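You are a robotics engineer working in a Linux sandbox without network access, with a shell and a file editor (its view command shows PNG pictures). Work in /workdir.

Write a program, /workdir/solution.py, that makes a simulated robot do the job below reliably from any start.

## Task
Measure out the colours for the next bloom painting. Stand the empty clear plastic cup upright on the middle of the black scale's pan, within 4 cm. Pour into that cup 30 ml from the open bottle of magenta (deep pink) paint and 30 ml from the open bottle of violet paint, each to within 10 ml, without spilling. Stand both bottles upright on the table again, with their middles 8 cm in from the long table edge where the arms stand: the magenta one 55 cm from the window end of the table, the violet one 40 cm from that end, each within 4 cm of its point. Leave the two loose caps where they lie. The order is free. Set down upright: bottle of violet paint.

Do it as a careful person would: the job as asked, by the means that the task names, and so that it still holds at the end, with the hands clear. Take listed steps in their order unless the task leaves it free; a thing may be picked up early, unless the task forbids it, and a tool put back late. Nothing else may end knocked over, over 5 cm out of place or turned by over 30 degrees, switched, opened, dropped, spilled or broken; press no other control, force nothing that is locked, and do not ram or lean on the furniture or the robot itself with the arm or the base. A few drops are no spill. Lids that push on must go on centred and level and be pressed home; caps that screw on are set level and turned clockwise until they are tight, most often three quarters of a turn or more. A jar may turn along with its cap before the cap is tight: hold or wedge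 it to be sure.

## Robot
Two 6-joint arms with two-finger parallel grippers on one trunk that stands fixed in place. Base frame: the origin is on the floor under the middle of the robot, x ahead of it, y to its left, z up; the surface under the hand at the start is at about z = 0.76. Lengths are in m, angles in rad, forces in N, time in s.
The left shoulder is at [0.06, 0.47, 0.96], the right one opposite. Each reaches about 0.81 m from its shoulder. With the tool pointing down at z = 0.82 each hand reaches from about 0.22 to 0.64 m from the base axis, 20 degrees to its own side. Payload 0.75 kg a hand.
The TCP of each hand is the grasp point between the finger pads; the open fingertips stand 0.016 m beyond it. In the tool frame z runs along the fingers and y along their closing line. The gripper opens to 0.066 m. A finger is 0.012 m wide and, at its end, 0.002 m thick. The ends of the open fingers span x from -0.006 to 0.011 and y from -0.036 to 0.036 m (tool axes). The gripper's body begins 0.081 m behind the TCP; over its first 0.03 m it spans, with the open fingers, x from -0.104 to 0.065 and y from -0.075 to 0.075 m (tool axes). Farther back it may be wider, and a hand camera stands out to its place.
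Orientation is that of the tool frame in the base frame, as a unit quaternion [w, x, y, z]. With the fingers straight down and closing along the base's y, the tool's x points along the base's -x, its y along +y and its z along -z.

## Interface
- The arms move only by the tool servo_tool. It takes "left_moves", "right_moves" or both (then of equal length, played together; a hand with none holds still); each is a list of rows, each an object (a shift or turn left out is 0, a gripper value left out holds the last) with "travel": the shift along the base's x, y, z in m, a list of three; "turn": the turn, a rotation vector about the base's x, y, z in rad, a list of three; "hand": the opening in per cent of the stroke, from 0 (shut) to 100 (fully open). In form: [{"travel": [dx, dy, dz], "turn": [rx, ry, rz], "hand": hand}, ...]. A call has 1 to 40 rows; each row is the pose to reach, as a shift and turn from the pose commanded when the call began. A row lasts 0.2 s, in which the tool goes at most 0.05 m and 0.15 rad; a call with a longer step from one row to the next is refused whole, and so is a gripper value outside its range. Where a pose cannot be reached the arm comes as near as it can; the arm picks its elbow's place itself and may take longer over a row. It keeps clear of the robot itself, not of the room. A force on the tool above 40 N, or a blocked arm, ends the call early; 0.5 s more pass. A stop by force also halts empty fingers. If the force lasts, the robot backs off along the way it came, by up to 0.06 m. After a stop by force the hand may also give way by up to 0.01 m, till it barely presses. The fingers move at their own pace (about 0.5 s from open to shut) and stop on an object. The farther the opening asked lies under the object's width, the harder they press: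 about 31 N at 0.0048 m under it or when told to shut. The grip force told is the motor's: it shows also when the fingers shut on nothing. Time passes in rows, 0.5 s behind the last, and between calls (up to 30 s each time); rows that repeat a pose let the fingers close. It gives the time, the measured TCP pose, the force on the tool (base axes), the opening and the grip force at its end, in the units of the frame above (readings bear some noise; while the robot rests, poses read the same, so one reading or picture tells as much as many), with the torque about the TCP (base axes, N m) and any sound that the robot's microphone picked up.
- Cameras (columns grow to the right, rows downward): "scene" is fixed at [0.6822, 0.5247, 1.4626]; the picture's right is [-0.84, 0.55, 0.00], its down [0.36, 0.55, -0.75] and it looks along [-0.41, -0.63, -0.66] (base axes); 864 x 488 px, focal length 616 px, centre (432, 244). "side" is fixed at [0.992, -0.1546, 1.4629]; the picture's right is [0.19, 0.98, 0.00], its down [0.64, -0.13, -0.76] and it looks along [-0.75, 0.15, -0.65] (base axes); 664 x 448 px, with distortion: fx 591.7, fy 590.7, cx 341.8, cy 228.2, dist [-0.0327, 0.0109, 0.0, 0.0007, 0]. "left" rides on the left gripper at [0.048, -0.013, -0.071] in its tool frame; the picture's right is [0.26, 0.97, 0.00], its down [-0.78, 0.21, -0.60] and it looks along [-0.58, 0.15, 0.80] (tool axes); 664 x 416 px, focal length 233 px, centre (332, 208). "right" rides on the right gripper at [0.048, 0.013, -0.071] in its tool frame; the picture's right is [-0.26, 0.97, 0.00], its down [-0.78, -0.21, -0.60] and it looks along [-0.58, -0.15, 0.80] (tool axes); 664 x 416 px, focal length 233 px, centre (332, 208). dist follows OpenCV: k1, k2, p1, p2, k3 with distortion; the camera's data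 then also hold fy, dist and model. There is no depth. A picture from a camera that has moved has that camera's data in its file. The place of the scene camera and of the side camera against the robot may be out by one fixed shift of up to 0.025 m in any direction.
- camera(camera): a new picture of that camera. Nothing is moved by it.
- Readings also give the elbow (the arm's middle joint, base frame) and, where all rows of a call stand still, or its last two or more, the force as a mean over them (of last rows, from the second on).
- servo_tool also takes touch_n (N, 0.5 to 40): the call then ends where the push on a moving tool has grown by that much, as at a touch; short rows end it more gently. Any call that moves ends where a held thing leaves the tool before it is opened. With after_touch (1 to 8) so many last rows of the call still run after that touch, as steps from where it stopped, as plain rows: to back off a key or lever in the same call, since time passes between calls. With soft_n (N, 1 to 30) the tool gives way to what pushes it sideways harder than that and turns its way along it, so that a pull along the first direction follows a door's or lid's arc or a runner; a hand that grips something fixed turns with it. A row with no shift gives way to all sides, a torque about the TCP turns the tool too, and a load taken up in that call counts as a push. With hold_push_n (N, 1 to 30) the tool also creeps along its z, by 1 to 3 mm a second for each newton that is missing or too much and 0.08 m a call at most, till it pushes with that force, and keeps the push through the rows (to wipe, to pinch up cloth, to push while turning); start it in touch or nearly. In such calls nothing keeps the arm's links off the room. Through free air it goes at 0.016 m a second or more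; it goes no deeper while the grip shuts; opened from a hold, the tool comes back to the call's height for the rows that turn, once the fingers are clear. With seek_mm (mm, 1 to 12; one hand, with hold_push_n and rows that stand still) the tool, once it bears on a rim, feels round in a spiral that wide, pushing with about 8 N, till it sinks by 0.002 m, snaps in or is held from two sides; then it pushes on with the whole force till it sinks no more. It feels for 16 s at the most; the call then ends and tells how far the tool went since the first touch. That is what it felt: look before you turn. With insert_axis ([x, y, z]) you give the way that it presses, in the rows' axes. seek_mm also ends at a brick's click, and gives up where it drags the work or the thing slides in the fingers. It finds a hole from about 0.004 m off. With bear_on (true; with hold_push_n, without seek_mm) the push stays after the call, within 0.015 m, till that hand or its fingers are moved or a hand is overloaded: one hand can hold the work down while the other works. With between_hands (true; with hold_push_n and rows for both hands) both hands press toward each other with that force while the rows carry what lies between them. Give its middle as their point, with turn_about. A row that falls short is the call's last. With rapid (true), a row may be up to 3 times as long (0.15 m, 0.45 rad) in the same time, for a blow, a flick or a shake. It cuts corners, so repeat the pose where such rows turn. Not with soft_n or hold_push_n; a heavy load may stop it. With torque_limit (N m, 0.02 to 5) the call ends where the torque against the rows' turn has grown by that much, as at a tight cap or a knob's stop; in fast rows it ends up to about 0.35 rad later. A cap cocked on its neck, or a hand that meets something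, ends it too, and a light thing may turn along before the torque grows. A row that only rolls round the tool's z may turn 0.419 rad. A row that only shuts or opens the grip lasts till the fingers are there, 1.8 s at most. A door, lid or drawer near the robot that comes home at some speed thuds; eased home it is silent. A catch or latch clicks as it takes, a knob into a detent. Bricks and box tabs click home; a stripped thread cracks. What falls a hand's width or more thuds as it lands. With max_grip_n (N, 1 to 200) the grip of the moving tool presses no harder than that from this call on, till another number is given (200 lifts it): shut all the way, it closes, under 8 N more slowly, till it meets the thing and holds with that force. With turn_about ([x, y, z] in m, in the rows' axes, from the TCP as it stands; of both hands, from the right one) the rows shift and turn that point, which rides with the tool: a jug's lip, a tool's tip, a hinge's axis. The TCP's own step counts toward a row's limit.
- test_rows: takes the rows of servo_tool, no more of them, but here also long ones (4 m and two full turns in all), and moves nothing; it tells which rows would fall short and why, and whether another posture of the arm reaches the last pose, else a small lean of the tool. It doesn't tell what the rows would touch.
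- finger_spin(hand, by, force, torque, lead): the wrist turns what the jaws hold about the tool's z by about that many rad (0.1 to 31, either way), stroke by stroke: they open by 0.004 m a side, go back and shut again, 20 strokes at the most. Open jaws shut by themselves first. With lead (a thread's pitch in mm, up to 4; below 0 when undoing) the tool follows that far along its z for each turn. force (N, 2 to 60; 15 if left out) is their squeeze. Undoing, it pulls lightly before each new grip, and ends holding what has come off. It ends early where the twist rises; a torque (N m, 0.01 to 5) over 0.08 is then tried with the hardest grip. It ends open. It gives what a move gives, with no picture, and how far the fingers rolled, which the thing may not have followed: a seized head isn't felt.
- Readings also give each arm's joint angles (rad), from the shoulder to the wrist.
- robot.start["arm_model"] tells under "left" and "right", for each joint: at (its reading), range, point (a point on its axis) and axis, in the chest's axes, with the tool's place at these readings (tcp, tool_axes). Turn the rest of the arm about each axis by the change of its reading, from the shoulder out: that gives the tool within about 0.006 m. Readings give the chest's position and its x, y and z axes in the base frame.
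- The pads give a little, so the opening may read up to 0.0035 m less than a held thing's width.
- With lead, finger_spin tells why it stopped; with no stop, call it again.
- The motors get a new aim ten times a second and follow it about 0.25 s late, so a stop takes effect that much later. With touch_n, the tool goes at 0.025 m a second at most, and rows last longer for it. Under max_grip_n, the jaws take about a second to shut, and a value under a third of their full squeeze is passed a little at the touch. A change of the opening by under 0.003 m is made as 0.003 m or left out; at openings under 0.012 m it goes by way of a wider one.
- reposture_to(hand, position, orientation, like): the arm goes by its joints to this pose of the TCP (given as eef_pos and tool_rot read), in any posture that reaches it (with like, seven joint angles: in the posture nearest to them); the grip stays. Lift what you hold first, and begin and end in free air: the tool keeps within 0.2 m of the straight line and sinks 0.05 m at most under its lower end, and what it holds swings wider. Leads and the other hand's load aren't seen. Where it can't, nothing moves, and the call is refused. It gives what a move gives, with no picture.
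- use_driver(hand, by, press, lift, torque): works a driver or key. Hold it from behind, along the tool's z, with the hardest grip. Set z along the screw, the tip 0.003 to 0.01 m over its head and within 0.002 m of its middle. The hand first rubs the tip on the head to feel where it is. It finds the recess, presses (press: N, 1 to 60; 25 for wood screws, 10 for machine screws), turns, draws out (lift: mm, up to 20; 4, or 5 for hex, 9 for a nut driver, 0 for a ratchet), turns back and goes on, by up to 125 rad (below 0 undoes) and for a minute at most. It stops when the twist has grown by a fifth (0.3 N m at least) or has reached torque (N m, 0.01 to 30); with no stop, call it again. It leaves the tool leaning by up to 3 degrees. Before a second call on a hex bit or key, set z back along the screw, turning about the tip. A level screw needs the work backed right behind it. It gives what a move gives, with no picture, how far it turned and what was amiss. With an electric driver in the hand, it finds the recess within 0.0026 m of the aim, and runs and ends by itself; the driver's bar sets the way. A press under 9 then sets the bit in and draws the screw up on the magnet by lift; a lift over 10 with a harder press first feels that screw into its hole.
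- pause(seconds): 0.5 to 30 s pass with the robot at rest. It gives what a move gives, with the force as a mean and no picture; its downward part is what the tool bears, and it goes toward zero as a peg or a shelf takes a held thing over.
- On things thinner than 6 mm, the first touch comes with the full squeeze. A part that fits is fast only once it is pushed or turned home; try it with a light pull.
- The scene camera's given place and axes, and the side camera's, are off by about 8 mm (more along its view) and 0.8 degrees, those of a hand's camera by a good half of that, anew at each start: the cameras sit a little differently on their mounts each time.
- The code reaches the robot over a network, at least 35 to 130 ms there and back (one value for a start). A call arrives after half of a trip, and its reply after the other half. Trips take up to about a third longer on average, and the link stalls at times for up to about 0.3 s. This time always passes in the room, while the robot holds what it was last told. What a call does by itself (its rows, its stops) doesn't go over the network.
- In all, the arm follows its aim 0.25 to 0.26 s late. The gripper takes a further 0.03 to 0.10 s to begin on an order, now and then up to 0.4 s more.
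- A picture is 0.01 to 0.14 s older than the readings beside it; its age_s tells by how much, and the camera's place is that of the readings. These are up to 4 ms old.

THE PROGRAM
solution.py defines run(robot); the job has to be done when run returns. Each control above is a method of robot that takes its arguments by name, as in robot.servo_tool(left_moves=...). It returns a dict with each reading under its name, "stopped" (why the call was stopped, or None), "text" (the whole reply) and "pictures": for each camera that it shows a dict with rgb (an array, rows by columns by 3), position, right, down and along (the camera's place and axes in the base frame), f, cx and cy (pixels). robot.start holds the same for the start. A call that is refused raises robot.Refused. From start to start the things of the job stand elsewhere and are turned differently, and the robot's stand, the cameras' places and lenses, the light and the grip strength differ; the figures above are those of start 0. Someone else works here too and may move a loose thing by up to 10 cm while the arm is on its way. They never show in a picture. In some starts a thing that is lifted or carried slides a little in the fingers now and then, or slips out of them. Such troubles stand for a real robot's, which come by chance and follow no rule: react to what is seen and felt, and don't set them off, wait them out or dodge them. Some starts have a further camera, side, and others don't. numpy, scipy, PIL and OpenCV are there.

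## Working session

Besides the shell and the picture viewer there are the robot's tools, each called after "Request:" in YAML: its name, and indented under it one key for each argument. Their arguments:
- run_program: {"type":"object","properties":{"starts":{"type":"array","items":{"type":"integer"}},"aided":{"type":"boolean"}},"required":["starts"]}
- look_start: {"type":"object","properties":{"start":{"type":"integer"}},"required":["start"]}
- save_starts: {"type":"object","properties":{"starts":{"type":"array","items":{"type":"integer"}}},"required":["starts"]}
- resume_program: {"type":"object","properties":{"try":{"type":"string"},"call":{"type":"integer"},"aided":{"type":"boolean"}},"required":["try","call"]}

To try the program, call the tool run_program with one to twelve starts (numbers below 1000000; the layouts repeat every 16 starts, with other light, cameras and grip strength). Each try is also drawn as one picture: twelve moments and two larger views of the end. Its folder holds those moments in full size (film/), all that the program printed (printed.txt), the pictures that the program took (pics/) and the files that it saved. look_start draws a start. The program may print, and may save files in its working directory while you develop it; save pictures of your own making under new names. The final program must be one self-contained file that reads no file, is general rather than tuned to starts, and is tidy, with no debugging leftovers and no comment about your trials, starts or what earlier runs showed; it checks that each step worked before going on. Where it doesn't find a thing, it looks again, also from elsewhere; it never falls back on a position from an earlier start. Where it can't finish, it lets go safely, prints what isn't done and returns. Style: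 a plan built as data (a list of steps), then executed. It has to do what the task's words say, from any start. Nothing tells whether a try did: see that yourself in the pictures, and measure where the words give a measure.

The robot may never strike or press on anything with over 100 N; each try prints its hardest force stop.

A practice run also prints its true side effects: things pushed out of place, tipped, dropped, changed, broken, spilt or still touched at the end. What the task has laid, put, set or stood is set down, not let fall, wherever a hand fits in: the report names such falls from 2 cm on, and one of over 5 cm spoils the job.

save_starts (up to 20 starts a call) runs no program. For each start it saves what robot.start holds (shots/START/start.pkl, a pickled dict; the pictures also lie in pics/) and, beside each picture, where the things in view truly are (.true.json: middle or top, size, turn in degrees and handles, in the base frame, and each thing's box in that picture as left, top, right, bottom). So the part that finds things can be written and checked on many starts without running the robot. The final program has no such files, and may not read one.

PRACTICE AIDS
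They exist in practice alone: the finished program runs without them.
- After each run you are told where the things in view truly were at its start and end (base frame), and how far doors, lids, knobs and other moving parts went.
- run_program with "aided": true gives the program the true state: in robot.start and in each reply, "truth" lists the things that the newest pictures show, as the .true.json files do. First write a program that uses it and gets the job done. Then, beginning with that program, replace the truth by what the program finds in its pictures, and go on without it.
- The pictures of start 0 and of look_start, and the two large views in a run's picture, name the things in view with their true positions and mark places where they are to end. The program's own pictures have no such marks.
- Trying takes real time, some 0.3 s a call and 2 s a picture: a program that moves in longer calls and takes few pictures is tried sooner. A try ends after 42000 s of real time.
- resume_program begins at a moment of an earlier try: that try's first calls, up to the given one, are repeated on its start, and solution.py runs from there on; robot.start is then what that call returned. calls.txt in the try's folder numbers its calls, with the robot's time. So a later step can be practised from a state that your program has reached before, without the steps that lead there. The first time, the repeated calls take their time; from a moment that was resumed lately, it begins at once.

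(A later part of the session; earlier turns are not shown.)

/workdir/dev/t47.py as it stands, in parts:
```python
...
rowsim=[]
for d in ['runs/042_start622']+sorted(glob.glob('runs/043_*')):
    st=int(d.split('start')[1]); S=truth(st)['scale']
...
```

```bash
cd /workdir && export OMP_NUM_THREADS=1 OPENBLAS_NUM_THREADS=1; sed "s#\['runs/042_start622'\]+sorted(glob.glob('runs/043_\*'))#sorted(glob.glob('runs/049_*')+glob.glob('runs/05[01]_*'))#" dev/t47.py > dev/t55.py && python3 dev/t55.py | tr '\n' ';'; echo; python3 dev/t51.py 050 051
```

```text
718 464_side.png 76 0.94;801 440_side.png 74 0.95;803 416_left.png 78 0.96;805 412_left.png 74 0.97;806 443_left.png 76 0.95;807 372_side.png 77 0.96;808 422_left.png 74 0.95;809 412_side.png 74 0.96;810 453_scene.png 75 0.94;811 396_side.png 74 0.96;812 476_left.png 76 0.96;813 430_left.png 74 0.95;814 422_scene.png 77 0.93;800 393_side.png 75 0.94;802 485_side.png 75 0.91;804 429_scene.png 75 0.95;815 430_right.png 74 0.95;
0 800 l: least 0.95 cup 0.95 pour 1.55 p15 y-92 | r: least 1.07 cup 0.00 pour 1.21 p17 y82
1 801 l: least 1.12 cup 1.12 pour 1.38 p17 y-83 | r: least 0.72 cup 0.00 pour 1.31 p10 y28
2 802 l: least 1.22 cup 1.22 pour 1.23 p19 y-104 | r: least 1.14 cup 0.00 pour 1.14 p18 y74
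3 803 l: least 1.22 cup 1.22 pour 1.27 p17 y-97 | r: least 0.93 cup 0.00 pour 1.23 p9 y30
4 804 l: least 0.94 cup 1.32 pour 1.32 p17 y-119 | r: least 1.11 cup 0.00 pour 1.24 p16 y91
5 805 l: least 0.94 cup 0.94 pour 1.25 p17 y-82 | r: least 1.15 cup 0.00 pour 1.18 p11 y57
6 806 l: least 1.16 cup 1.16 pour 1.50 p17 y-90 | r: least 1.21 cup 0.00 pour 1.23 p11 y33
7 807 l: least 1.25 cup 1.25 pour 1.68 p17 y-75 | r: least 0.99 cup 0.00 pour 1.21 p12 y29
8 808 l: least 1.25 cup 1.25 pour 1.26 p17 y-97 | r: least 1.03 cup 0.00 pour 1.27 p7 y40
9 809 l: least 1.16 cup 1.16 pour 1.52 p17 y-83 | r: least 1.10 cup 0.00 pour 1.34 p12 y37
10 810 l: least 1.20 cup 1.20 pour 1.23 p17 y-105 | r: least 0.91 cup 0.00 pour 1.23 p11 y30
11 811 l: least 1.10 cup 1.10 pour 1.63 p17 y-75 | r: least 1.04 cup 0.00 pour 1.20 p10 y30
12 812 l: least 0.97 cup 0.97 pour 1.28 p17 y-82 | r: least 0.93 cup 0.00 pour 1.26 p10 y60
13 813 l: least 1.07 cup 1.07 pour 2.00 p16 y7 | r: least 1.01 cup 0.00 pour 1.25 p17 y74
14 814 l: least 1.10 cup 1.10 pour 1.58 p17 y-82 | r: least 0.75 cup 0.00 pour 1.20 p9 y30
15 815 l: least 0.93 cup 0.93 pour 1.31 p17 y-82 | r: least 0.83 cup 0.00 pour 1.25 p17 y67
```

View /workdir/dev/m1.png

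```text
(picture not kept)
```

```bash
cd /workdir && md5sum solution.py runs/049_start718/solution.py runs/050_start801/solution.py runs/051_start815/solution.py && grep -n "open(\|pickle\|truth\|print(" solution.py; tail -22 solution.py
```

```text
23c8858a6cd474e40309021d12fb27e7  solution.py
23c8858a6cd474e40309021d12fb27e7  runs/049_start718/solution.py
23c8858a6cd474e40309021d12fb27e7  runs/050_start801/solution.py
23c8858a6cd474e40309021d12fb27e7  runs/051_start815/solution.py
1587:                print("Done:", ", ".join(f"{grams} g of {paint}" for paint, grams in job.poured.items()), "in the cup.")
1592:            print(f"Trouble: {trouble}.")
1595:    print("Not done:", ", ".join(f"{action} the {name}" for action, name in make_plan(job)) or "the last check")
            plan += [("pick", paint), ("pour", paint), ("place", paint)]
        elif not job.in_place(paint):
            plan += [("pick", paint), ("place", paint)]
    return plan


def run(robot):
    job = Job(robot)
    for _ in range(ROUNDS):
        try:
            job.survey()
            plan = make_plan(job)
            if not plan:
                print("Done:", ", ".join(f"{grams} g of {paint}" for paint, grams in job.poured.items()), "in the cup.")
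                return
            for action, name in plan:
                getattr(job, action)(name)
        except Trouble as trouble:
            print(f"Trouble: {trouble}.")
            job.recover()
    job.give_up()
    print("Not done:", ", ".join(f"{action} the {name}" for action, name in make_plan(job)) or "the last check")
```

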